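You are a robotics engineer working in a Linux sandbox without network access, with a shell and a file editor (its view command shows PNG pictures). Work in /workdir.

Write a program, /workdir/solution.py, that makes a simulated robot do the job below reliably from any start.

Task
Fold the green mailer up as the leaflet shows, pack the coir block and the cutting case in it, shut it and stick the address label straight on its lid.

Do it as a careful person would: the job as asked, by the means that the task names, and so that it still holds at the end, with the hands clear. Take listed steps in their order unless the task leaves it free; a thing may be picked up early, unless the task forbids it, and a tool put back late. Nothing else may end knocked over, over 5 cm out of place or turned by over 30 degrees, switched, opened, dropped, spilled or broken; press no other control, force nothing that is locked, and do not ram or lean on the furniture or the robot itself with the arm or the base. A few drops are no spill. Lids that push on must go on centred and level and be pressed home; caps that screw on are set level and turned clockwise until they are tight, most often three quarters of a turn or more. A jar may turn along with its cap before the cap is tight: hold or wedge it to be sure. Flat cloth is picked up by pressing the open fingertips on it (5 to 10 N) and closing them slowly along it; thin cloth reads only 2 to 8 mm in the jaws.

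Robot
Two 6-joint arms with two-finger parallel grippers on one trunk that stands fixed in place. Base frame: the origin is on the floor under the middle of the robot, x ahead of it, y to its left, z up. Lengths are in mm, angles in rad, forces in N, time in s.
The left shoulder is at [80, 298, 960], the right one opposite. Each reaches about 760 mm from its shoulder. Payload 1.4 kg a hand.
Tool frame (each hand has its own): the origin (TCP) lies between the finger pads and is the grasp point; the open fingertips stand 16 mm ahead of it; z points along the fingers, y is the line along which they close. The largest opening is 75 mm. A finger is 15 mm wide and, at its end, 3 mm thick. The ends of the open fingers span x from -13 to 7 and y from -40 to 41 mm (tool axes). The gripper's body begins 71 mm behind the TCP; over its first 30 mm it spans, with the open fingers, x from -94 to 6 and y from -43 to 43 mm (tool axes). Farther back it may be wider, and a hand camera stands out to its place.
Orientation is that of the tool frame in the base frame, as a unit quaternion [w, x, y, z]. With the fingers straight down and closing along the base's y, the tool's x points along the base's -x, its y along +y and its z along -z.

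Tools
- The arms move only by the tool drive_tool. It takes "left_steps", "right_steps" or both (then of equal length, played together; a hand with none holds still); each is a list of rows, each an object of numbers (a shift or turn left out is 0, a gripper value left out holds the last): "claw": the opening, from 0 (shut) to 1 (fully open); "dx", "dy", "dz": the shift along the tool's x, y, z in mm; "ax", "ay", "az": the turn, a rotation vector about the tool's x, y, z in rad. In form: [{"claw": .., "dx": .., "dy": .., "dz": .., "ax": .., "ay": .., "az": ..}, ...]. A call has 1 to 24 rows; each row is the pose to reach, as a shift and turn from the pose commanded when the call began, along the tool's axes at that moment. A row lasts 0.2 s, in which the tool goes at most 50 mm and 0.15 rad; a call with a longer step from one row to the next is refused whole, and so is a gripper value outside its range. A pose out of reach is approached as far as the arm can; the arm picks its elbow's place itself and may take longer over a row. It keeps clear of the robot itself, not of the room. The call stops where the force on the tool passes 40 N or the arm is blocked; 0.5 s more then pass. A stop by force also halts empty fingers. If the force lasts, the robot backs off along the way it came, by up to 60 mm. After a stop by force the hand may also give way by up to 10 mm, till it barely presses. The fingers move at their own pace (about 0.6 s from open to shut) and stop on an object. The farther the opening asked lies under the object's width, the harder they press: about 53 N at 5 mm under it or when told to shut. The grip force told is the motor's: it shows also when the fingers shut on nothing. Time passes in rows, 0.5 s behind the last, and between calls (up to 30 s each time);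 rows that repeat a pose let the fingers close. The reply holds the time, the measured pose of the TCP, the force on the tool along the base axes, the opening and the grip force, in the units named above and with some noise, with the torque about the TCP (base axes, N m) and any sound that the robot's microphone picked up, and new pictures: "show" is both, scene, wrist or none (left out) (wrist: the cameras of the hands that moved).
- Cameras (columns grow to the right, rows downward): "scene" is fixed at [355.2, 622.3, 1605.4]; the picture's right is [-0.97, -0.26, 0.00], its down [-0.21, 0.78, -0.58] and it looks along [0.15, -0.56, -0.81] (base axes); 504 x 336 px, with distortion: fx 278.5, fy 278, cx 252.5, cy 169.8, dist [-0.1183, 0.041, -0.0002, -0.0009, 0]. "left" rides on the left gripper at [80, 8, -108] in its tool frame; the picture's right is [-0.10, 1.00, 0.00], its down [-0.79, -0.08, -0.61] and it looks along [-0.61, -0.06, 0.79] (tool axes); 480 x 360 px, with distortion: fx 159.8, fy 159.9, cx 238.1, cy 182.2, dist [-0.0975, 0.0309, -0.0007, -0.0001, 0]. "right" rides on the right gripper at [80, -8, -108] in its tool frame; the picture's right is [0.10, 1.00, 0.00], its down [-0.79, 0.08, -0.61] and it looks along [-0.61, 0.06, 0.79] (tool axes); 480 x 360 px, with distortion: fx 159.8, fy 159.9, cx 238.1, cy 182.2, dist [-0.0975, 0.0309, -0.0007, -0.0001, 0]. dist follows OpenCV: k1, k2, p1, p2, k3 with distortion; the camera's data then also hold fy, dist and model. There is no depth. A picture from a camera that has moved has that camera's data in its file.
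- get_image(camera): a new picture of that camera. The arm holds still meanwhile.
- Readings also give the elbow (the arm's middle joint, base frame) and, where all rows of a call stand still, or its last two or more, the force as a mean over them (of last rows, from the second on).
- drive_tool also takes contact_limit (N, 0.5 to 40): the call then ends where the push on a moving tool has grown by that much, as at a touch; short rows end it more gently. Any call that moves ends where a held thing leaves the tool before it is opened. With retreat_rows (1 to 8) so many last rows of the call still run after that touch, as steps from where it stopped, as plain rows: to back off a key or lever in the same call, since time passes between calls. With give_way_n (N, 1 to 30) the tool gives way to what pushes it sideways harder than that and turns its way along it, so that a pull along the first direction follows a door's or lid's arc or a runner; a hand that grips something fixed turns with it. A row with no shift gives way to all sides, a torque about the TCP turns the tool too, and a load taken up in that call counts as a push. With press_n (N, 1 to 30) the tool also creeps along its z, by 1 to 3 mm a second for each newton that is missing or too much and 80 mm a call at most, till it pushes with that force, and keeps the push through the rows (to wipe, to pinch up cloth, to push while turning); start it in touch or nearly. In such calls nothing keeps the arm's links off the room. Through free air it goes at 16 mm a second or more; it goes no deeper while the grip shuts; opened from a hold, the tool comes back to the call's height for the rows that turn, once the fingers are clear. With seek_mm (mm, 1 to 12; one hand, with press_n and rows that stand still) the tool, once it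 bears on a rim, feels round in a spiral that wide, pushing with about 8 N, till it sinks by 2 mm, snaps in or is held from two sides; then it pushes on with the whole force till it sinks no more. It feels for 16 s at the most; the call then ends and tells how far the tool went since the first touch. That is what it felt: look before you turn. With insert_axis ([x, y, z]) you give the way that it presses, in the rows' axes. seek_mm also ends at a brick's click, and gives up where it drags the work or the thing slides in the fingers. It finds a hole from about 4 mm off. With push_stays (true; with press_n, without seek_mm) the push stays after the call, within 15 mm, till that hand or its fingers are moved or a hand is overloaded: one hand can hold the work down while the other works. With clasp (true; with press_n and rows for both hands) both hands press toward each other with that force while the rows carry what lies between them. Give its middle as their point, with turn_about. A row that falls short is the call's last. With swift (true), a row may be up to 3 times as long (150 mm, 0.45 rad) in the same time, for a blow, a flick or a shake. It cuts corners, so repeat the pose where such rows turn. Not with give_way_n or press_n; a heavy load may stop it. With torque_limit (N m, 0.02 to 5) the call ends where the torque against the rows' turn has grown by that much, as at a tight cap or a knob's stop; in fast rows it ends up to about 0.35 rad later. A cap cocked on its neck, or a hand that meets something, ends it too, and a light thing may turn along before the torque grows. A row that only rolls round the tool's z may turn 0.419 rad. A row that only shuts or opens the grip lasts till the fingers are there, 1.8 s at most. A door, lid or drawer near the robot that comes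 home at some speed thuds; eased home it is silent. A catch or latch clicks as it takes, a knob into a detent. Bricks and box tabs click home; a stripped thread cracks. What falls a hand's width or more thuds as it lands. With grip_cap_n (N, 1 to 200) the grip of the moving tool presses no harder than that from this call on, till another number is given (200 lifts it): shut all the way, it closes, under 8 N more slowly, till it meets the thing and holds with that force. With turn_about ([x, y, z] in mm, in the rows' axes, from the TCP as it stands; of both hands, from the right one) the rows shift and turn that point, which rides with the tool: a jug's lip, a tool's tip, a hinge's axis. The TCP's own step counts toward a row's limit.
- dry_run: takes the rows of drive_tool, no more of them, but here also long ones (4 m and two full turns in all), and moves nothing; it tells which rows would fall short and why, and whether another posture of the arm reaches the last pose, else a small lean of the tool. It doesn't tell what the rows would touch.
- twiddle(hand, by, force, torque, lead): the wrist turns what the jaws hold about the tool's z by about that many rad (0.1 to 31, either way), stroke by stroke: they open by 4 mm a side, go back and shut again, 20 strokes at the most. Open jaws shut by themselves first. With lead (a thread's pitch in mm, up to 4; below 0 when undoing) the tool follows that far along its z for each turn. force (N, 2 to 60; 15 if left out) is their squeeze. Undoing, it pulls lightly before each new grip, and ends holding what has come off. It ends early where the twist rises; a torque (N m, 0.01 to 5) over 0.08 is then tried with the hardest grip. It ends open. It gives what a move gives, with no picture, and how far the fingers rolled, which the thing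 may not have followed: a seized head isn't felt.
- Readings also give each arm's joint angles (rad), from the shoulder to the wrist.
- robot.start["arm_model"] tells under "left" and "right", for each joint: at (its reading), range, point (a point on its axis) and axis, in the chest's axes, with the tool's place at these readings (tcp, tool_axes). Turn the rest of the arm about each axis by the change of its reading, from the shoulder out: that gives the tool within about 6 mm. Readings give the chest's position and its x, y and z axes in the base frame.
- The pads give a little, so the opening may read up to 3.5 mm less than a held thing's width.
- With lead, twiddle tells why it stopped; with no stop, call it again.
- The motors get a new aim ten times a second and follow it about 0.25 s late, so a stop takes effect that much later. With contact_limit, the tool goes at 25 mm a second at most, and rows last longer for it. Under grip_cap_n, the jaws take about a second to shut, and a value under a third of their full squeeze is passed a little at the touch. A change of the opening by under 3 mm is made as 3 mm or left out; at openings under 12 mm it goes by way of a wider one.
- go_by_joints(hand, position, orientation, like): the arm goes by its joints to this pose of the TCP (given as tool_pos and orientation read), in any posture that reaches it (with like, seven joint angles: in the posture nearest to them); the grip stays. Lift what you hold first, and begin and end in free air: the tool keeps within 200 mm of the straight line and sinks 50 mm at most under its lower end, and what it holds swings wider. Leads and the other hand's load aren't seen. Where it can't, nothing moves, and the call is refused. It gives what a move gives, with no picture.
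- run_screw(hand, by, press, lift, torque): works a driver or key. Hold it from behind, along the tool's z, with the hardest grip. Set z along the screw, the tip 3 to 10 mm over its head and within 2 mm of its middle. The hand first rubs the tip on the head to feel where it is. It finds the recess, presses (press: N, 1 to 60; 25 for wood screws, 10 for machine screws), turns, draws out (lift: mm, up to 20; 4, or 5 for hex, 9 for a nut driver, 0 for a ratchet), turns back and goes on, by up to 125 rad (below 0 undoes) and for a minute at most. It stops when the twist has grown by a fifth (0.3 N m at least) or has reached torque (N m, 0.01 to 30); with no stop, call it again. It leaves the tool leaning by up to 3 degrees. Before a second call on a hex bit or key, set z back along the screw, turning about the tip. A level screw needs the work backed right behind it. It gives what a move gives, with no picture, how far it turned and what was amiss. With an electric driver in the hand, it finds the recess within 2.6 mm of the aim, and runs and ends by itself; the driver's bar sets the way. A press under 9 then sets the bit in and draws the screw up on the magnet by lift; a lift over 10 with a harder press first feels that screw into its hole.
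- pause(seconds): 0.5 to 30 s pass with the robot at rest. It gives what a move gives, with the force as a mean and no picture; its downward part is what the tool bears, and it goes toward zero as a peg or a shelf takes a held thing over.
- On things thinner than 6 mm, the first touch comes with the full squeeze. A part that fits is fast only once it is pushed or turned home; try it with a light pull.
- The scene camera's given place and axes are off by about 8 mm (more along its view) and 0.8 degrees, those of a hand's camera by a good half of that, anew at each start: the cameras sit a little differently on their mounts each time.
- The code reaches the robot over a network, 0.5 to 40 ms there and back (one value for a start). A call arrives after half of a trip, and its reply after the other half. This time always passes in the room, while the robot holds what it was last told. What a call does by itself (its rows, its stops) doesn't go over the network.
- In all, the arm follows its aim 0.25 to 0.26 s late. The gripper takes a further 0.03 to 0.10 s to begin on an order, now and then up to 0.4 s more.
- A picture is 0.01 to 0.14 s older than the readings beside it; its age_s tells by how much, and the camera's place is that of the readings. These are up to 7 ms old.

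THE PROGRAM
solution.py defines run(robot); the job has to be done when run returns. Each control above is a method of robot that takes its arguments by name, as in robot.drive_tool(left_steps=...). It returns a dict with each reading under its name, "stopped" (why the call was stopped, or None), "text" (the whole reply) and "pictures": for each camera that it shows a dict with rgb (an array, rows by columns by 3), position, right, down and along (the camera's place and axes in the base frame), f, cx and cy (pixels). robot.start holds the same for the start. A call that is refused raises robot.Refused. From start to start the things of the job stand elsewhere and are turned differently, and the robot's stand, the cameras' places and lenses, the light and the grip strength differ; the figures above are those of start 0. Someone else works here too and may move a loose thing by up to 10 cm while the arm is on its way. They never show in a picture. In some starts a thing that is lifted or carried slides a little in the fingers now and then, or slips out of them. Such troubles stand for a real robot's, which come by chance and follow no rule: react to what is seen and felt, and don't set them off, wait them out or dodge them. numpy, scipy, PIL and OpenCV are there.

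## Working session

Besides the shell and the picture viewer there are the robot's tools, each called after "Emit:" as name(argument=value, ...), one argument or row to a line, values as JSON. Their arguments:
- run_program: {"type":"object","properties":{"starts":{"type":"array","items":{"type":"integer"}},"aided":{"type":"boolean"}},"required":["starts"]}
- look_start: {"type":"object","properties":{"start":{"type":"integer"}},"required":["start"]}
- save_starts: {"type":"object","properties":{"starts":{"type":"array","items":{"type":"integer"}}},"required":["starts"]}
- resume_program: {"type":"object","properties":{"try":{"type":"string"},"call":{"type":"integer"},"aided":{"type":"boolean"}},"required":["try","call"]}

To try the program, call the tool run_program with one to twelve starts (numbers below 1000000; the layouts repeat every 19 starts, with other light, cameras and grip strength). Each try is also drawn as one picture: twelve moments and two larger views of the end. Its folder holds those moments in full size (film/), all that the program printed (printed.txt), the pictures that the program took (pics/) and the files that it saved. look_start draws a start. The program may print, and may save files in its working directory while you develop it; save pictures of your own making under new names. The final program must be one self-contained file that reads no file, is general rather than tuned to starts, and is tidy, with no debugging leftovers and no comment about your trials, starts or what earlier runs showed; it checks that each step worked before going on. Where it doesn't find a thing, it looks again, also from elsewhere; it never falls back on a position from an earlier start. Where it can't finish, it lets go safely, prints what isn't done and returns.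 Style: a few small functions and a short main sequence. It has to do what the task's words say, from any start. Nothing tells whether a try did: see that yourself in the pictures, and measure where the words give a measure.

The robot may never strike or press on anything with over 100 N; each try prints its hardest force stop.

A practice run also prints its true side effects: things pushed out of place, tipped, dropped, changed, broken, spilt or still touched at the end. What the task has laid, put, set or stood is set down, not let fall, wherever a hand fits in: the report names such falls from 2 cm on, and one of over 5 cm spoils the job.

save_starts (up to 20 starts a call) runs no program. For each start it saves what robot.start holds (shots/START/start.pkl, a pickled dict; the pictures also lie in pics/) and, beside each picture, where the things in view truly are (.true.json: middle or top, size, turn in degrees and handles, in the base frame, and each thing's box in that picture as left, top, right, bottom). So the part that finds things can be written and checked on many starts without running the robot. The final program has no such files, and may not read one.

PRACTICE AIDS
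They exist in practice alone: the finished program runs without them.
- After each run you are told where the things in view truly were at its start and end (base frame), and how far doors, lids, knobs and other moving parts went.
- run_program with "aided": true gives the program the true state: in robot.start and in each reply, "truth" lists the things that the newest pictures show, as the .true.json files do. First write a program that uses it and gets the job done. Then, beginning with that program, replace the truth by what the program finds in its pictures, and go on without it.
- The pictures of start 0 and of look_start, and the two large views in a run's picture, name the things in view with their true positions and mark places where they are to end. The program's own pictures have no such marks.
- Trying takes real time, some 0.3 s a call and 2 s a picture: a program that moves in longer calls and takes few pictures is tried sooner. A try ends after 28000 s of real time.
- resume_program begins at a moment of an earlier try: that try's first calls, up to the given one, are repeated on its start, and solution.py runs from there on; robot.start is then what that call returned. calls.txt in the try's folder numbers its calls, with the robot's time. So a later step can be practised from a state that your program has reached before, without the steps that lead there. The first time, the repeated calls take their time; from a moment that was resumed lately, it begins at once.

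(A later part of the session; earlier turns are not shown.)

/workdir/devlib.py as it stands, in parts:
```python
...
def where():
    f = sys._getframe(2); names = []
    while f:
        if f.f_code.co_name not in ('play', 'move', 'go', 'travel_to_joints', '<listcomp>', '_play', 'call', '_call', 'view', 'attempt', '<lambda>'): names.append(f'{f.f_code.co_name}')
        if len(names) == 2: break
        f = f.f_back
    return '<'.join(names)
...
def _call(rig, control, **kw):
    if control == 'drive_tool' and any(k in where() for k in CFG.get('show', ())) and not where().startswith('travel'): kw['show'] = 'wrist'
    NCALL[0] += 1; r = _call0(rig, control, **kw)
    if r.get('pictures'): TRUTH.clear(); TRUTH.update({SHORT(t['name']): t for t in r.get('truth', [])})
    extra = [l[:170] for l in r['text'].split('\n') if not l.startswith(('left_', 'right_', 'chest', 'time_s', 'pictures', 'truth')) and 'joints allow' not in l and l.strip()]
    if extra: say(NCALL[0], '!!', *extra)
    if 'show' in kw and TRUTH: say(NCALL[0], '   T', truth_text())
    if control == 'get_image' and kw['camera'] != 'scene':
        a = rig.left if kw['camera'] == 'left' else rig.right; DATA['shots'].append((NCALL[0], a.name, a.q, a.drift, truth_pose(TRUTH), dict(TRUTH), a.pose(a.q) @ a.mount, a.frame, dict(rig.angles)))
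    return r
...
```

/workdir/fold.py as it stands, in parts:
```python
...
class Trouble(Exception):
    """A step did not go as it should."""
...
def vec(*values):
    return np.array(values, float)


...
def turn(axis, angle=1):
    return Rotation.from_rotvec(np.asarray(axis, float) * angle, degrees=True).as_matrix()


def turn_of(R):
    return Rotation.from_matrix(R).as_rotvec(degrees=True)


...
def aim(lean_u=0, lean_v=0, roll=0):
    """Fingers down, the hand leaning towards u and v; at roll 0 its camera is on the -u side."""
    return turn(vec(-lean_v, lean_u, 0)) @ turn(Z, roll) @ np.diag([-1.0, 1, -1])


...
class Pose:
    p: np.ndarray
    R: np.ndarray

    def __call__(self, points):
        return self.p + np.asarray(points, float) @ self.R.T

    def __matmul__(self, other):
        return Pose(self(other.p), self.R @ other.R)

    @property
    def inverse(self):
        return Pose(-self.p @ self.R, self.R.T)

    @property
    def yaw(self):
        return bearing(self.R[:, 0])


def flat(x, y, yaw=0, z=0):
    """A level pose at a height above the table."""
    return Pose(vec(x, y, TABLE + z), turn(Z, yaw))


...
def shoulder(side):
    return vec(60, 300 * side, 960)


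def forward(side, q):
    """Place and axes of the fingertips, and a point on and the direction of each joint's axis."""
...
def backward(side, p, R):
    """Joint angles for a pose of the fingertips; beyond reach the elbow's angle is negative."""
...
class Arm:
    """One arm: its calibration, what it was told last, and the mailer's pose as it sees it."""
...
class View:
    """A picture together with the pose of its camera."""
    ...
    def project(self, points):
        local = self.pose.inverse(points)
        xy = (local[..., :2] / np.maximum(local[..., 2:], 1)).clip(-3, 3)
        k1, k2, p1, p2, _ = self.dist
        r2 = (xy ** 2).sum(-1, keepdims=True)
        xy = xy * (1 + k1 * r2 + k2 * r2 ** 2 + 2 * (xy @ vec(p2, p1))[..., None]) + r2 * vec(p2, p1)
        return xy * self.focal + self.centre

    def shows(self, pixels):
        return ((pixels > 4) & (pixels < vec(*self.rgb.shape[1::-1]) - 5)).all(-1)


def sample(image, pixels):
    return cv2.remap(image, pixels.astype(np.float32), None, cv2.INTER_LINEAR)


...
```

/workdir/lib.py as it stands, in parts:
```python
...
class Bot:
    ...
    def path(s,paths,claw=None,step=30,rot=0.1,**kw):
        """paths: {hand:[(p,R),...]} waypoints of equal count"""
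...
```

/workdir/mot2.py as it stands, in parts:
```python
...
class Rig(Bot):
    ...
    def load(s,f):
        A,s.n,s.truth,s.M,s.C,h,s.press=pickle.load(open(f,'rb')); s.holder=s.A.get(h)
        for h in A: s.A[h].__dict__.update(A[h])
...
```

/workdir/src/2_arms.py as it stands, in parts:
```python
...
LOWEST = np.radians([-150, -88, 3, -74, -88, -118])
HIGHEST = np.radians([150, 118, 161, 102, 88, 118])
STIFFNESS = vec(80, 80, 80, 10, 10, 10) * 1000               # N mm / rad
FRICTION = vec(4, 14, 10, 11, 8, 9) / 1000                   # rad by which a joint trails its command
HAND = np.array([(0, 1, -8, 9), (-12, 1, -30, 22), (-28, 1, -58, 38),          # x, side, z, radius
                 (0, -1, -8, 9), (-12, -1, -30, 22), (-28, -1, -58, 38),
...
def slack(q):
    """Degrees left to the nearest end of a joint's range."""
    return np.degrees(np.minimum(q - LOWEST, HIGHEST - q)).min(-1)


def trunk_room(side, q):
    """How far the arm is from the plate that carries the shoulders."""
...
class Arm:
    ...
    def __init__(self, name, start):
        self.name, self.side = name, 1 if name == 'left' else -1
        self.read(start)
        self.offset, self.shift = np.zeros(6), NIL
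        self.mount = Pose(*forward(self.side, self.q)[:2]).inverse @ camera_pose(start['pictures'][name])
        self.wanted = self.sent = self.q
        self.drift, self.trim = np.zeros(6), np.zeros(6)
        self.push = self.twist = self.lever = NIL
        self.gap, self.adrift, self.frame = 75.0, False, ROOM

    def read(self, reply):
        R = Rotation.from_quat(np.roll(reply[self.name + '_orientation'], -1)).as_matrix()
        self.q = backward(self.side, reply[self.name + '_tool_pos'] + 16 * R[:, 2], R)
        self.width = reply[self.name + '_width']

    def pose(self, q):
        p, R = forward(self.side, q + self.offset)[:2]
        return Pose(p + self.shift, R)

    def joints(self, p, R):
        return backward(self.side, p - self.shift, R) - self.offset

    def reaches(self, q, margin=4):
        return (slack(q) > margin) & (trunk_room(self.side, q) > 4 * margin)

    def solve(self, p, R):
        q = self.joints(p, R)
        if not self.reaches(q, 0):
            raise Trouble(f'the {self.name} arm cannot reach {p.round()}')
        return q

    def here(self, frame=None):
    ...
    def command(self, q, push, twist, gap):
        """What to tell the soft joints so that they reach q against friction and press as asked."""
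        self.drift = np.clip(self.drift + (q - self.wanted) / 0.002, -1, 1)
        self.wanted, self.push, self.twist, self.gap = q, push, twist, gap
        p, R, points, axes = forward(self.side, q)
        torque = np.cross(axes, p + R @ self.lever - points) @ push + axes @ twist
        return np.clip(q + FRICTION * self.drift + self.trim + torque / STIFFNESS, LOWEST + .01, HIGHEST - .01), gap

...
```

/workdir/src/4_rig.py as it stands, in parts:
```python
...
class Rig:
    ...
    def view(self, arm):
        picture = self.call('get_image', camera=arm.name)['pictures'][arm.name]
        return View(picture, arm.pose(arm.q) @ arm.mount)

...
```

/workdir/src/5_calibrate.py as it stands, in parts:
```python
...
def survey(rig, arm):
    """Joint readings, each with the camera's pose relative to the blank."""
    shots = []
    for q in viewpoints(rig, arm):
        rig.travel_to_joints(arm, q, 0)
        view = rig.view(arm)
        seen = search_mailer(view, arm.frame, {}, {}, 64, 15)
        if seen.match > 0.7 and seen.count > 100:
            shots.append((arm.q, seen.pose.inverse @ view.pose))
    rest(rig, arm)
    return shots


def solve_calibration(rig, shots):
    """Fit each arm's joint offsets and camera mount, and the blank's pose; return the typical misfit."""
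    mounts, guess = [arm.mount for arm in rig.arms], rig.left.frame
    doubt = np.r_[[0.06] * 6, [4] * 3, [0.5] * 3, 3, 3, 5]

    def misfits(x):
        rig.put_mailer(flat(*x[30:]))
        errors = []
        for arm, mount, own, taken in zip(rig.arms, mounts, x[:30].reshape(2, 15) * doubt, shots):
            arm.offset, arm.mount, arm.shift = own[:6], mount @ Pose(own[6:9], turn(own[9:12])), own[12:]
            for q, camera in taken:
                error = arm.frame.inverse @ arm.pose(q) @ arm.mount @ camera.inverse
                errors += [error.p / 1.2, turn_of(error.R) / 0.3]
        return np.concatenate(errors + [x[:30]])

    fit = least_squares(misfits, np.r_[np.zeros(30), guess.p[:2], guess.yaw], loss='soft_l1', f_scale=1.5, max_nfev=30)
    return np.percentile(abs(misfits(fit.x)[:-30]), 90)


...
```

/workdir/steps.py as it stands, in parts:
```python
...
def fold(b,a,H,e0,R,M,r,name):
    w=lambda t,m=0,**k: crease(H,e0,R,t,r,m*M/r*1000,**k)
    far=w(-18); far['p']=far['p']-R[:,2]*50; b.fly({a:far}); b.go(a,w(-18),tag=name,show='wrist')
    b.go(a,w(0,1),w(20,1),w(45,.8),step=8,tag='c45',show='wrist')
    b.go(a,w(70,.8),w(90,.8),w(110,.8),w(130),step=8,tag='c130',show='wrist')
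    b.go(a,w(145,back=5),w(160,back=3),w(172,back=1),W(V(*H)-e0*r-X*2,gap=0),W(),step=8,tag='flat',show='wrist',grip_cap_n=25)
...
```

```bash
cd /workdir; grep -h -E "^cal|^end|!!" runs/071*/log.txt | sed -E 's/  */ /g'; cat > tmp/f1.py <<'E'
import sys,pickle,glob; sys.path.insert(0,'/workdir')
from fold import *
np.set_printoptions(precision=1,suppress=True,linewidth=200)
def grav(side,q):
    p,R,P,A=forward(side,q); M=[((P[1]+P[2])/2,1.0,2),((P[2]+P[3])/2,0.9,3),(P[3],.35,3),(P[4],.4,4),(p+R@vec(-35,0,-115),.8,6)]
    return sum(m*9.81e-3*np.cross(A,x-P)@-Z*(np.arange(6)<k) for x,m,k in M)
if __name__=='__main__':
  for f in sorted(glob.glob('/workdir/runs/071*/data.pkl')):
    D=pickle.load(open(f,'rb'))
    for h,s in(('left',1),('right',-1)):
        m=[x for x in D['moves'] if x[1]==h]; lag=np.array([x[3]-x[4] for x in m])*1000; d=np.array([x[5] for x in m]); g=np.array([grav(s,x[4]) for x in m]); o=[]
        for j in range(6):
            A=np.c_[d[:,j],g[:,j]] if j in(1,2,3,4) else d[:,[j]]; c=np.linalg.lstsq(A,lag[:,j],rcond=None)[0]; o.append(f'{c} ±{np.std(lag[:,j]-A@c):.1f}')
        print(f[-12:-9],h[0],*o,sep=' | ')
  print(np.c_[lag,d,g])
E
python3 tmp/f1.py
```

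```text
5 !! taken
7 !! taken
9 !! taken
11 !! taken
14 !! taken
16 !! taken
18 !! taken
20 !! taken
22 !! taken
26 !! taken
28 !! taken
30 !! taken
32 !! taken
34 !! taken
36 !! taken
38 !! taken
41 !! taken
44 !! taken
cal [9, 9] 1.07 [460.5 186.7 735. ] -17.0 @[459 185] -16.8 [ 1 -6 11 -19 -4 -2] [-17 11 5 -5 -29 75] [-0.1 1.6 2.5] [ 0.1 -1.6 3.8]
end 46 70s
4 !! taken
6 !! taken
8 !! taken
10 !! taken
12 !! taken
14 !! taken
16 !! taken
19 !! taken
21 !! taken
25 !! taken
27 !! taken
29 !! taken
31 !! taken
33 !! taken
35 !! taken
37 !! taken
39 !! taken
41 !! taken
cal [9, 9] 1.44 [518. -38.8 735. ] -174.4 @[511 2] -169.6 [ -92 18 -27 -101 -30 3] [-79 -6 13 54 5 -48] [-0.5 2.6 5.1] [ 0.5 -2.6 -2. ]
end 43 65s
4 !! taken
6 !! taken
8 !! taken
10 !! taken
12 !! taken
14 !! taken
17 !! taken
19 !! taken
22 !! taken
25 !! taken
27 !! taken
29 !! taken
31 !! taken
33 !! taken
35 !! taken
38 !! taken
41 !! taken
44 !! taken
cal [9, 9] 1.05 [374.4 73.7 735. ] 3.5 @[359 78] 4.0 [ -5 -3 9 -91 16 21] [-18 5 3 -40 12 6] [-0.1 -0.7 3. ] [0.1 0.7 2.8]
end 46 70s
4 !! taken
6 !! taken
8 !! taken
10 !! taken
12 !! taken
15 !! taken
17 !! taken
19 !! taken
21 !! taken
25 !! taken
27 !! taken
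29 !! taken
31 !! taken
33 !! taken
35 !! taken
37 !! taken
40 !! taken
43 !! taken
cal [9, 9] 1.22 [479.1 73.8 735. ] 10.2 @[480 72] 9.7 [18 4 -2 15 22 -2] [ 4 6 5 -2 20 27] [0.1 0. 0.7] [-0.1 -0. 2.1]
end 45 67s
rt1 | l | [4.9] ±1.7 | [11.1 -0.4] ±3.4 | [9.5 0. ] ±3.4 | [ 9.  -3.3] ±4.6 | [ 8.4 -9.1] ±3.2 | [9.] ±4.5
rt1 | r | [3.4] ±1.1 | [15.1 -0.4] ±3.1 | [7.1 0.7] ±6.5 | [ 4.4 -9.9] ±3.5 | [  5.6 -16.1] ±2.5 | [6.3] ±2.7
t12 | l | [5.1] ±2.1 | [12.7  0.3] ±6.2 | [ 3.5 -1.3] ±13.1 | [ 8.4 -1.9] ±7.7 | [ 7.8 -1.6] ±2.2 | [6.] ±5.8
t12 | r | [4.2] ±1.2 | [13.5 -0.1] ±3.0 | [8.2 0.1] ±8.4 | [ 7.5 -1.4] ±6.4 | [  5.9 -17.6] ±2.7 | [6.1] ±3.3
t15 | l | [4.8] ±2.2 | [9.4 0.3] ±4.3 | [ 7.2 -0.4] ±3.9 | [ 5.6 -6.2] ±2.7 | [ 8.6 -5.1] ±2.9 | [7.2] ±4.2
t15 | r | [4.2] ±2.6 | [11.  -0.2] ±3.5 | [ 8.3 -0.1] ±2.3 | [ 6.2 -1.7] ±4.6 | [9.  3.2] ±1.3 | [7.8] ±3.3
rt7 | l | [4.7] ±2.4 | [12.4  0.1] ±4.9 | [ 7.1 -0.4] ±5.1 | [ 6.3 -3.1] ±3.2 | [ 6.7 -6.5] ±3.5 | [7.4] ±2.6
rt7 | r | [3.8] ±1.7 | [12.8 -0.1] ±8.7 | [10.5 -0.8] ±11.5 | [ 6.6 -0.6] ±7.7 | [ 6.7 -9.6] ±2.0 | [6.7] ±3.5
[[ -1.8 -12.3  12.4 -10.   -4.8  -4.2  -1.   -1.    1.   -1.   -1.   -1.    0.    5.3   5.1   0.2  -0.    0. ]
 [  0.1  20.8 -27.2  -2.1  -9.8 -12.4   1.    1.   -1.   -1.   -1.   -1.    0.   10.5   5.2   0.5  -0.    0. ]
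 [  6.4   9.9   8.3   2.9  13.    6.1   1.    1.    1.    1.    1.    1.    0.   10.2   4.5   0.2  -0.5   0. ]
 [ -5.  -17.6   7.1  -5.8  -5.4   5.7  -1.   -1.    1.   -1.   -1.    1.    0.    9.5   5.    0.5  -0.2   0. ]
 [ -2.5  13.4 -12.3  11.7  -9.    7.3  -1.    1.   -1.    1.   -1.    1.    0.   10.3   5.1   0.4   0.3  -0. ]
 [  3.8  26.8 -34.2  22.7   6.3   7.1   1.    1.   -1.    1.    1.    1.    0.   12.3   5.1   0.2   0.   -0. ]
 [ -4.4 -11.7  -7.7   4.4 -10.9 -12.4  -1.   -1.    1.   -1.   -1.   -1.    0.   12.3   5.2   0.2   0.1  -0. ]
 [  5.2  -9.8  10.3  -2.9  10.8  -2.4   1.    1.   -1.    1.    1.   -1.    0.   12.3   5.    0.1  -0.4  -0. ]
 [  3.3 -16.7  12.8 -16.    5.8  -0.8   1.   -1.    1.   -1.    1.    1.    0.    7.8   4.    0.8  -0.3   0. ]
 [ -4.2  11.    7.5  -8.4  -4.8   7.7  -1.    1.    1.   -1.   -1.    1.    0.    6.9   4.6   0.9  -0.   -0. ]
 [ -4.8  -8.8  -9.7   1.7  -5.9  -9.3  -1.   -1.   -1.    1.   -1.   -1.    0.    5.2   5.1   0.2  -0.    0. ]]
```

```bash
cd /workdir; sed -i "s/and 'joints allow' not in l and l.strip()/and 'joints allow' not in l and l.strip() not in ('', 'taken')/" devlib.py; cat > tmp/f2.py <<'E'
import sys,pickle,glob; sys.path.insert(0,'/workdir'); sys.path.insert(0,'/workdir/tmp')
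from fold import *
from f1 import grav
np.set_printoptions(precision=1,suppress=True,linewidth=200)
def loadcal(f):
    D=pickle.load(open(f,'rb')); shots,mounts=D['cal']; T=D['shots'][-1][4]; P=lambda t:Pose(t[1],t[2]); out=[]
    for h,s,sh,m in zip(('left','right'),(1,-1),shots,mounts):
        dr=[[x[3] for x in D['shots'] if np.allclose(x[2],q)][0] for q,_ in sh]
        out.append((s,P(m),[(q,P(c),d,grav(s,q)) for (q,c),d in zip(sh,dr)]))
    return P(T),out
if __name__=='__main__':
  for f in sorted(glob.glob('/workdir/runs/071*/data.pkl')):
    T,arms=loadcal(f)
    for s,m,sh in arms:
      for mode in (0,1):
        doubt=np.r_[[.06]*6,[4]*3,[.5]*3,[.002,.002,.01,.01],[.004]*6]; doubt[12:]*=mode
        def res(x):
            o=x*doubt; E=[]
            for q,c,d,g in sh:
                e=T.inverse@Pose(*forward(s,q+o[:6]+np.r_[0,o[12:16],0]*g+o[16:]*d)[:2])@m@Pose(o[6:9],turn(o[9:12]))@c.inverse; E.append(np.r_[e.p,turn_of(e.R)/.25])
            return np.array(E)
        r=least_squares(lambda x:np.r_[res(x).ravel(),x],np.zeros(len(doubt))); o=r.x*doubt
        print(f[-12:-9],s,'rms',np.sqrt((res(r.x)**2).mean(0)),'off',(o[:6]*1000).round(),'mount',o[6:12],*(['flex',o[12:16]*1000,'back',o[16:]*1000] if mode else []))
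E
python3 tmp/f2.py
```

```text
rt1 1 rms [0.6 0.7 1.2 1.  0.9 1.1] off [ -0. -13.  15. -16.  -4.  -4.] mount [-1.6 -2.8 14.3 -0.   0.3  0.3]
rt1 1 rms [0.6 0.3 0.6 0.9 1.  0.7] off [ -1. -14.   9. -15.  -4.  -5.] mount [-1.6 -2.7 12.8 -0.   0.3  0.3] flex [ 0.8  0.1  3.7 -0.4] back [-3.  -0.6 -0.5  0.2  0.6 -1.5]
rt1 -1 rms [1.1 1.  1.1 1.1 0.6 0.9] off [-20.  -2.  18.  -3. -31.  71.] mount [ 0.3 -4.  -9.   0.  -0.2 -0.1]
rt1 -1 rms [0.5 0.6 0.7 1.  0.7 0.8] off [-19. -14.  19.  -3. -30.  71.] mount [ 0.4 -3.9 -7.7  0.  -0.2 -0.1] flex [0.7 0.8 0.1 4.6] back [-2.3 -0.7 -0.4 -0.1 -1.7 -0.4]
t12 1 rms [6.7 6.7 5.7 1.8 5.5 2.9] off [ -39.  -27.   60. -121.  -32.  -22.] mount [ -3.2   4.  -15.4  -0.9  -0.2  -0.1]
t12 1 rms [4.3 3.8 2.3 3.4 5.6 3. ] off [ -40.  -85.   47. -118.  -33.  -24.] mount [ -2.8   3.5 -13.2  -0.7  -0.1  -0. ] flex [ 4.4  6.8 -4.7 34.7] back [-0.  -0.6  3.2  0.1  0.7 -5.3]
t12 -1 rms [3.4 2.4 2.2 0.9 2.7 1.3] off [-12.  16. -36.  68.   5. -63.] mount [ 2.9 -1.7 10.   0.1 -0.3 -0.5]
t12 -1 rms [1.5 1.5 0.6 1.5 2.3 1.1] off [-12.  37. -52.  75.   7. -63.] mount [ 3.1 -2.   9.4  0.1 -0.2 -0.4] flex [-1.1 -0.6 24.3  0.6] back [-1.4  0.9  2.3  3.1  1.3 -2.7]
t15 1 rms [4.  2.2 1.8 1.7 2.3 2. ] off [ -15.  -26.   62. -118.   17.    7.] mount [ 0.7  2.9 -4.6  0.  -0.3 -0.2]
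t15 1 rms [2.  1.3 1.  2.1 2.7 1.8] off [ -17.  -48.   68. -110.   16.    5.] mount [ 0.5  2.3 -3.3  0.1 -0.4 -0.3] flex [ 1.8 -1.3  1.9 26.2] back [-1.6  1.7 -2.   0.2  0.8 -0.3]
t15 -1 rms [1.4 1.7 1.6 1.  2.  1.5] off [ 13. -10.  24. -44.  16.  24.] mount [-3.6  0.2  6.3 -0.1 -0.   0.2]
t15 -1 rms [1.1 0.8 0.9 1.5 1.8 1.4] off [ 14. -23.  20. -45.  16.  24.] mount [-3.6  0.6  6.8 -0.1  0.   0.2] flex [1.  1.3 4.  9.7] back [-2.9 -1.1 -2.2  0.3 -1.2  0.5]
rt7 1 rms [1.  1.  0.8 0.9 0.7 1.2] off [15.  6. -9. 19. 22.  2.] mount [ 1.9  0.9 -0.9 -0.4 -0.2 -0.3]
rt7 1 rms [0.6 0.7 0.7 0.7 0.6 0.8] off [ 14.   3. -14.  19.  22.   2.] mount [ 1.8  1.1 -1.  -0.4 -0.2 -0.3] flex [ 0.4  0.6  6.3 -0.1] back [-3.1 -1.2  0.2  0.1 -1.8 -0.9]
rt7 -1 rms [0.7 0.7 1.4 0.8 0.6 1.1] off [-1.  2.  3.  3. 21. 32.] mount [ 7.7 -3.4  2.4 -0.1  0.  -0.2]
rt7 -1 rms [0.6 0.5 1.1 0.7 0.7 0.9] off [-1. -8.  6.  2. 21. 33.] mount [ 7.4 -3.2  2.5 -0.2  0.  -0.2] flex [ 1.  -0.6  4.1 -1.4] back [-1.6 -0.2  0.8  0.5 -0.5 -2. ]
```

```bash
cd /workdir; cat > tmp/f3.py <<'E'
from f2 import *
import fold
G=dict(base=[20]*3+[2]*3,rtcp=[4]*3,posoff=[.06]*5,gain=[.03]*6,curve=[.03]*6,mrot=[3]*3,links=[10]*4,flex=[.003,.003,.03,.03],back=[.005]*6)
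def fit(T,s,m,sh,groups):
    doubt=np.r_[[.08]*6,[6]*3,[.5]*3,*[G[g] for g in groups]]; qm=np.mean([x[0] for x in sh],0)
    def res(x):
        o=x*doubt; k=12; X_={}
        for g in G:
            n=len(G[g]); X_[g]=o[k:k+n] if g in groups else np.zeros(n); k+=n*(g in groups)
        k=12
        for g in groups: X_[g]=o[k:k+len(G[g])]; k+=len(G[g])
        fold.LINKS=vec(264,252.3,74)+X_['links'][:3]; E=[]
        for q,c,d,g in sh:
            qq=q+o[:6]+X_['gain']*(q-qm)+X_['curve']*(q-qm)**2+np.r_[0,X_['flex'],0]*g+X_['back']*d
            p,R=forward(s,qq)[:2]; p=forward(s,qq+np.r_[X_['posoff'],0])[0]; B=turn(X_['base'][3:])
            h=Pose(shoulder(s)+B@(p-shoulder(s))+X_['base'][:3]+R[:,2]*X_['links'][3],turn(X_['rtcp'])@B@R)
            e=T.inverse@h@m@Pose(o[6:9],turn(o[9:12]+X_['mrot']))@c.inverse; E.append(np.r_[e.p,turn_of(e.R)/.25])
        return np.array(E)
    r=least_squares(lambda x:np.r_[res(x).ravel(),x],np.zeros(len(doubt))); o=r.x*doubt; o=np.where(doubt<.1,o*1000,o)
    return round(2*r.cost),o
if __name__=='__main__':
  for f in sorted(glob.glob('/workdir/runs/071*/data.pkl')):
    T,arms=loadcal(f)
    for s,m,sh in arms:
        R={g:fit(T,s,m,sh,[g] if g else []) for g in ['']+list(G)}; best=min(R,key=lambda g:R[g][0]); print(f[-12:-9],s,{g:R[g][0] for g in R},best,R[best][1].round())
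E
cd tmp; python3 f3.py
```

```text
rt1 1 {'': 53, 'base': 37, 'rtcp': 49, 'posoff': 50, 'gain': 34, 'curve': 48, 'mrot': 52, 'links': 39, 'flex': 46, 'back': 37} gain [ -0.  -7.  13. -20.  -4.  -4.  -2.  -1.  12.  -0.   0.   0.  -9. -10. -12.  -9.   2.   1.]
rt1 -1 {'': 58, 'base': 27, 'rtcp': 48, 'posoff': 45, 'gain': 42, 'curve': 47, 'mrot': 58, 'links': 43, 'flex': 45, 'back': 36} base [ -7.   0.   7.  -5. -35.  86.  -0.  -5.  -7.   0.  -0.  -0.   2.  -6.   5.  -1.  -0.  -0.]
t12 1 {'': 1489, 'base': 83, 'rtcp': 1123, 'posoff': 889, 'gain': 480, 'curve': 1300, 'mrot': 1485, 'links': 249, 'flex': 850, 'back': 1301} base [ -10.    1.  -20. -105.  -28.   -2.   -4.   -2.   -1.   -0.   -0.    0.  -34.    5.    8.    1.    0.   -0.]
t12 -1 {'': 296, 'base': 35, 'rtcp': 184, 'posoff': 118, 'gain': 116, 'curve': 268, 'mrot': 294, 'links': 73, 'flex': 151, 'back': 184} base [  6. -14.  15.  53.   3. -45.   2.   1.   5.   0.  -0.  -0.  17.   0.  -1.  -0.   0.   0.]
t15 1 {'': 338, 'base': 30, 'rtcp': 236, 'posoff': 227, 'gain': 163, 'curve': 298, 'mrot': 337, 'links': 150, 'flex': 217, 'back': 243} base [  2.  -5.  11. -92.  18.  18.   0.  -3.   3.  -0.  -0.  -0. -17.   1.   3.   0.  -0.   0.]
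t15 -1 {'': 137, 'base': 21, 'rtcp': 85, 'posoff': 76, 'gain': 92, 'curve': 113, 'mrot': 137, 'links': 87, 'flex': 102, 'back': 100} base [ -4.  -5.   7. -44.   7.  14.  -3.  -2.   9.   0.  -0.   0. -11.   1.   5.  -1.  -0.  -0.]
rt7 1 {'': 50, 'base': 29, 'rtcp': 38, 'posoff': 42, 'gain': 39, 'curve': 46, 'mrot': 49, 'links': 42, 'flex': 41, 'back': 30} base [ 5. -5.  2. 14. 25. -8.  2.  1. -1. -0. -0. -0.  4.  2.  2.  1.  0.  0.]
rt7 -1 {'': 49, 'base': 16, 'rtcp': 25, 'posoff': 34, 'gain': 40, 'curve': 45, 'mrot': 48, 'links': 44, 'flex': 44, 'back': 41} base [ 2. 14.  5. -7.  9. 40.  7. -4.  3. -0. -0. -0. -0. -1.  6. -1. -1.  0.]
```

```bash
cd /workdir/tmp; cat > f4.py <<'E'
from f2 import *
G=dict(rot=[.5]*2,flex=[.002,.002,.01,.01],back=[.003]*6,gain=[.01]*6)
def fit(T,s,m,sh,groups):
    doubt=np.r_[[.08]*6,[5]*3,[.5]*3,[25]*3,*[G[g] for g in groups]]; qm=np.mean([x[0] for x in sh],0)
    def res(x):
        o=x*doubt; X_={g:np.zeros(len(G[g])) for g in G}; k=15; E=[]
        for g in groups: X_[g]=o[k:k+len(G[g])]; k+=len(G[g])
        for q,c,d,g in sh:
            p,R=forward(s,q+o[:6]+X_['gain']*(q-qm)+np.r_[0,X_['flex'],0]*g+X_['back']*d)[:2]; B=turn(np.r_[X_['rot'],0])
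            e=T.inverse@Pose(shoulder(s)+B@(p-shoulder(s))+o[12:15],B@R)@m@Pose(o[6:9],turn(o[9:12]))@c.inverse; E.append(np.r_[e.p/.6,turn_of(e.R)/.15])
        return np.array(E)
    r=least_squares(lambda x:np.r_[res(x).ravel(),x],np.zeros(len(doubt))); o=r.x*doubt
    return round(2*r.cost),o,np.where(doubt<.1,o*1000,o)
for f in sorted(glob.glob('/workdir/runs/071*/data.pkl')):
    T,arms=loadcal(f); st=pickle.load(open(f'/workdir/shots/{f.split("start")[1].split("/")[0]}/start.pkl','rb'))
    for (s,m,sh),h in zip(arms,('left','right')):
        R={g:fit(T,s,m,sh,g.split()) for g in ['','rot','flex','back','gain','flex back']}; o=R['flex back'][1]; q0=Arm(h,st).q
        qr=backward(s,vec(450,150*s,800),aim())
        print(f[-12:-9],s,[R[g][0] for g in R],'off',R['flex back'][2][:6].round(),'mount',o[6:9],'sh',o[12:15],'err@start',forward(s,q0+o[:6])[0]+o[12:15]-forward(s,q0)[0],'@work',forward(s,qr+o[:6])[0]+o[12:15]-forward(s,qr)[0],R['flex back'][2][15:].round(1))
E
python3 f4.py | sed -E 's/  */ /g'
```

```text
rt1 1 [106, 93, 91, 71, 66, 59] off [ 3. 8. -2. -17. -3. -2.] mount [-2. -4. 14.8] sh [-4.1 -0.5 3.5] err@start [0.4 1.7 1.6] @work [-0.1 0.1 -0. ] [-0.2 -0.3 3.4 -3.7 -3.2 -0.4 -0.3 0.7 0.3 -1. ]
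rt1 -1 [102, 71, 93, 64, 91, 62] off [-14. 5. 3. -5. -29. 76.] mount [ 0.5 -4.8 -6.5] sh [ 0. -5. 4.] err@start [ 0.8 -0.9 2.4] @work [-0.1 -2.1 1.7] [ 0.3 0.8 2.1 4.2 -2.2 -0.5 -0. -0.8 -1.3 -0.3]
t12 1 [266, 223, 209, 166, 176, 151] off [ -8. 34. -41. -111. -29. 4.] mount [-3.6 -1.6 -0.8] sh [-36.6 5.1 10.6] err@start [-8.2 32.8 10. ] @work [-1.2 -5.2 2.1] [-0.7 3. 2.2 9.9 -3.2 -1.9 -0. -1.4 -2.4 -0.9]
t12 -1 [100, 92, 78, 48, 64, 35] off [ 6. -15. 3. 62. 6. -47.] mount [2.5 1.5 4.7] sh [16. -0.1 -3.2] err@start [ 2.8 -13. 2.1] @work [ 1.9 -5.7 4.8] [ 1. -0.3 12. 7. -2.5 -0.5 0.5 0.3 -0.5 -2.6]
t15 1 [90, 78, 79, 59, 72, 50] off [ 6. 1. 5. -89. 16. 23.] mount [ 0. -4. 4.2] sh [-19.2 1.3 4.3] err@start [ 2.1 -1. -0.3] @work [ 0.7 -5. 0.2] [-0.4 -0.2 4.2 -2.2 -2.8 0.6 -1.2 -1.2 -1.6 -1. ]
t15 -1 [89, 55, 76, 51, 77, 46] off [ -8. -6. -3. -37. 13. 7.] mount [-3.2 -0.2 8.1] sh [-11.6 3. 1.2] err@start [-3.3 -5.2 2.8] @work [1.5 1.7 2.8] [ 0.7 1.3 6.5 7.5 -3. -0.6 -1. -0.4 -0.7 -0.4]
rt7 1 [99, 78, 80, 52, 84, 40] off [ 7. -2. -11. 16. 21. -4.] mount [ 1.9 1.5 -1.7] sh [3.6 1.9 0.3] err@start [ 3.6 -1.1 3.2] @work [3.4 0.8 4.5] [ 0.7 1.7 7.1 1.2 -3. -1.8 -0.1 0.3 -2.2 -0.5]
rt7 -1 [120, 44, 111, 100, 103, 92] off [ -4. -28. 10. 7. 21. 29.] mount [ 7.9 -3.1 2.5] sh [-0.5 2. -3.6] err@start [-0. -3.4 2.2] @work [ 0.6 -2.2 5.6] [ 2. -1.1 9.4 1.3 -1.3 -0. 0.9 0.8 -0. -2.1]
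```

```bash
cd /workdir/tmp; cat > f5.py <<'E'
from f4 import *
tiles=[]
for f in sorted(glob.glob('/workdir/runs/071*/data.pkl')):
    T,arms=loadcal(f); st=pickle.load(open(f'/workdir/shots/{f.split("start")[1].split("/")[0]}/start.pkl','rb'))
    for (s,m,sh),h in zip(arms,('left','right')):
        o=fit(T,s,m,sh,['flex','back'])[1]; pic=st['pictures'][h]; im=cv2.resize(pic['rgb'][135:215,170:310,::-1],None,fx=5,fy=5,interpolation=cv2.INTER_CUBIC)
        for mm,col in ((m,(0,0,255)),(m@Pose(o[6:9],turn(o[9:12])),(0,255,0))):
            for px in View(pic,mm).project(vec((0,37.5,0),(0,-37.5,0))): cv2.circle(im,tuple(((px-(170,135)+.5)*5).astype(int).tolist()),4,col,-1)
        tiles.append(im)
cv2.imwrite('c.png',cv2.resize(np.vstack([np.hstack(tiles[i:i+2]) for i in range(0,8,2)]),None,fx=.7,fy=.7,interpolation=cv2.INTER_AREA))
E
python3 f5.py >/dev/null
```

```text
(no output)
```

View /workdir/tmp/c.png

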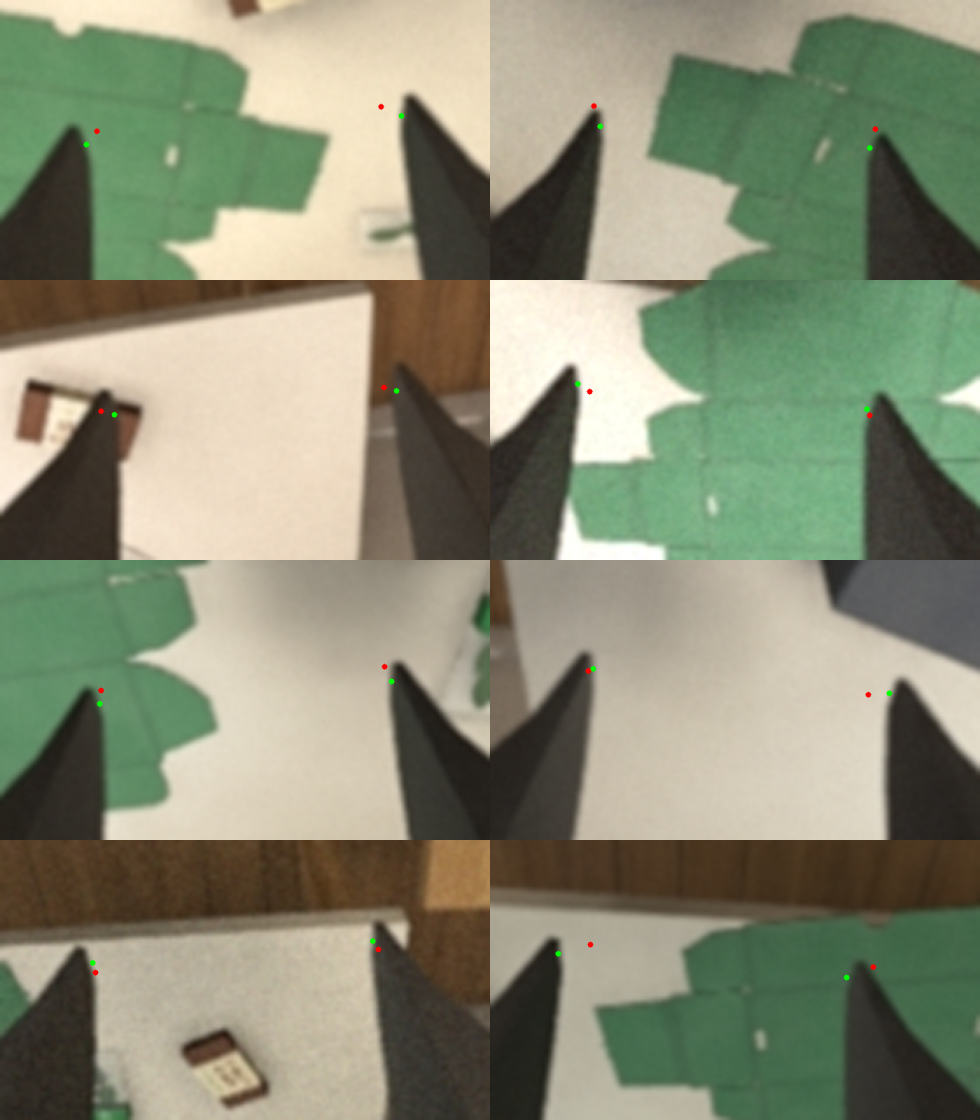

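```bash
cd /workdir; python3 - <<'E'
import re
s=open('src/2_arms.py').read()
s=s.replace("FRICTION = vec(4, 14, 10, 11, 8, 9) / 1000                   # rad by which a joint trails its command\n",
"FRICTION = vec(4.4, 13, 9, 8, 7.5, 7.5) / 1000               # rad by which a motor trails its command\nPLAY = vec(2.7, 1, 0.5, 0.3, 1.2, 1.2) / 1000                # rad by which a joint trails its motor\n")
s=s.replace("self.drift, self.trim = np.zeros(6), np.zeros(6)","self.drift, self.friction = np.zeros(6), FRICTION")
s=s.replace("q + FRICTION * self.drift + self.trim + torque","q + (self.friction + PLAY) * self.drift + torque")
s=s.replace("""    def joints(self, p, R):""","""    @property
    def at(self):
        \"\"\"The joint angles that the last reading stands for.\"\"\"
        return self.q - PLAY * self.drift

    def joints(self, p, R):""")
s=s.replace("""        q = self.joints(p, R)
        if not self.reaches(q, 0):
            raise Trouble(f'the {self.name} arm cannot reach {p.round()}')
        return q
""","""        \"\"\"Joint angles for the fingertips' pose; at the end of a joint's range the hand tips a little instead.\"\"\"
        q, error = self.joints(p, R), np.zeros(6)
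        for _ in range(12 if slack(q) < 2 else 0):
            q = np.clip(q, LOWEST + 0.035, HIGHEST - 0.035)
            tip, axes_now, points, axes = forward(self.side, q + self.offset)
            error = np.r_[p - self.shift - tip, turn_of(R @ axes_now.T) * 0.2]
            slopes = np.c_[np.cross(axes, tip - points), np.degrees(axes) * 0.2].T
            slopes *= (q > LOWEST + 0.036) & (q < HIGHEST - 0.036)
            q = q + np.linalg.solve(slopes.T @ slopes + np.eye(6), slopes.T @ error)
        if norm(error) > 3 or trunk_room(self.side, q) < 0:
            raise Trouble(f'the {self.name} arm cannot reach {p.round()}')
        return q
""")
open('src/2_arms.py','w').write(s)
s=open('src/4_rig.py').read()
s=s.replace("return View(picture, arm.pose(arm.q) @ arm.mount)","return View(picture, arm.pose(arm.at) @ arm.mount)")
open('src/4_rig.py','w').write(s)
s=open('src/5_calibrate.py').read()
s=s.replace("shots.append((arm.q,","shots.append((arm.at,")
s=s.replace("""    doubt = np.r_[[0.06] * 6, [4] * 3, [0.5] * 3, 3, 3, 5]
""","""    doubt = np.r_[[0.02] * 3, [0.06] * 3, 5, 5, 7, [0.4] * 3, 4, 4, 6]
""")
s=s.replace("""            arm.offset, arm.mount, arm.shift = own[:6], mount @ Pose(own[6:9], turn(own[9:12])), own[12:]
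""","""            arm.offset, arm.mount = own[:6], mount @ Pose(own[6:9], turn(own[9:12]))
            middle = vec(450, 150 * arm.side, 800)           # amid the work, the fingertips are read nearly right
            arm.shift = own[12:] + middle - forward(arm.side, backward(arm.side, middle, aim()) + arm.offset)[0]
""")
s=s.replace("errors += [error.p / 1.2, turn_of(error.R) / 0.3]","errors += [error.p, turn_of(error.R) / 0.25]")
open('src/5_calibrate.py','w').write(s)
E
./build; cat > tmp/g1.py <<'E'
from f2 import *
import json,os
def views(run):
    D=pickle.load(open(run+'/data.pkl','rb')); T,arms=loadcal(run+'/data.pkl'); out=[]; things={}
    for x in D['shots']: things.update(x[5])
    fs=sorted(f for f in glob.glob(run+'/pics/*.png') if not os.path.basename(f).startswith('000'))
    for f,(q,c,d,g) in zip(fs,[x for a in arms for x in a[2]]):
        pic=json.load(open(f[:-4]+'.json')); pic['rgb']=cv2.imread(f)[:,:,::-1]; out.append(View(pic,T@c))
    return out,things
def rect(v,P,w,h,s=2):
    g=np.mgrid[-h:h:1/s,-w:w:1/s,0:1].reshape(3,int(2*h*s),-1)[[1,0,2]].transpose(1,2,0)*(1,-1,1); return sample(v.rgb,v.project(P(g)))
if __name__=='__main__':
  rows=[]
  for run in sorted(glob.glob('/workdir/runs/071*')):
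    V,T=views(run); row=[]
    for k,z in (('coir block',17),('cutting case',17),('address label',75)):
        P=flat(*T[k]['centre'][:2],T[k]['yaw'],z)
        def good(v):
            px=v.project(P(vec((60,30,0),(-60,30,0),(60,-30,0),(-60,-30,0)))); d=v.pose.p-P.p
            return (v.shows(px).all() and ((px[:,1]<165)|(abs(px[:,0]-240)>100)).all())*d[2]/norm(d)**3
        for v in sorted(V,key=good)[-2:]: row.append(rect(v,P,70,55,1.7))
    rows.append(np.hstack(row))
  cv2.imwrite('c.png',np.vstack(rows)[:,:,::-1])
E
cd tmp; python3 g1.py
```

```text
[ WARN:0@1.139] global loadsave.cpp:1063 imwrite_ Unsupported depth image for selected encoder is fallbacked to CV_8U.
```

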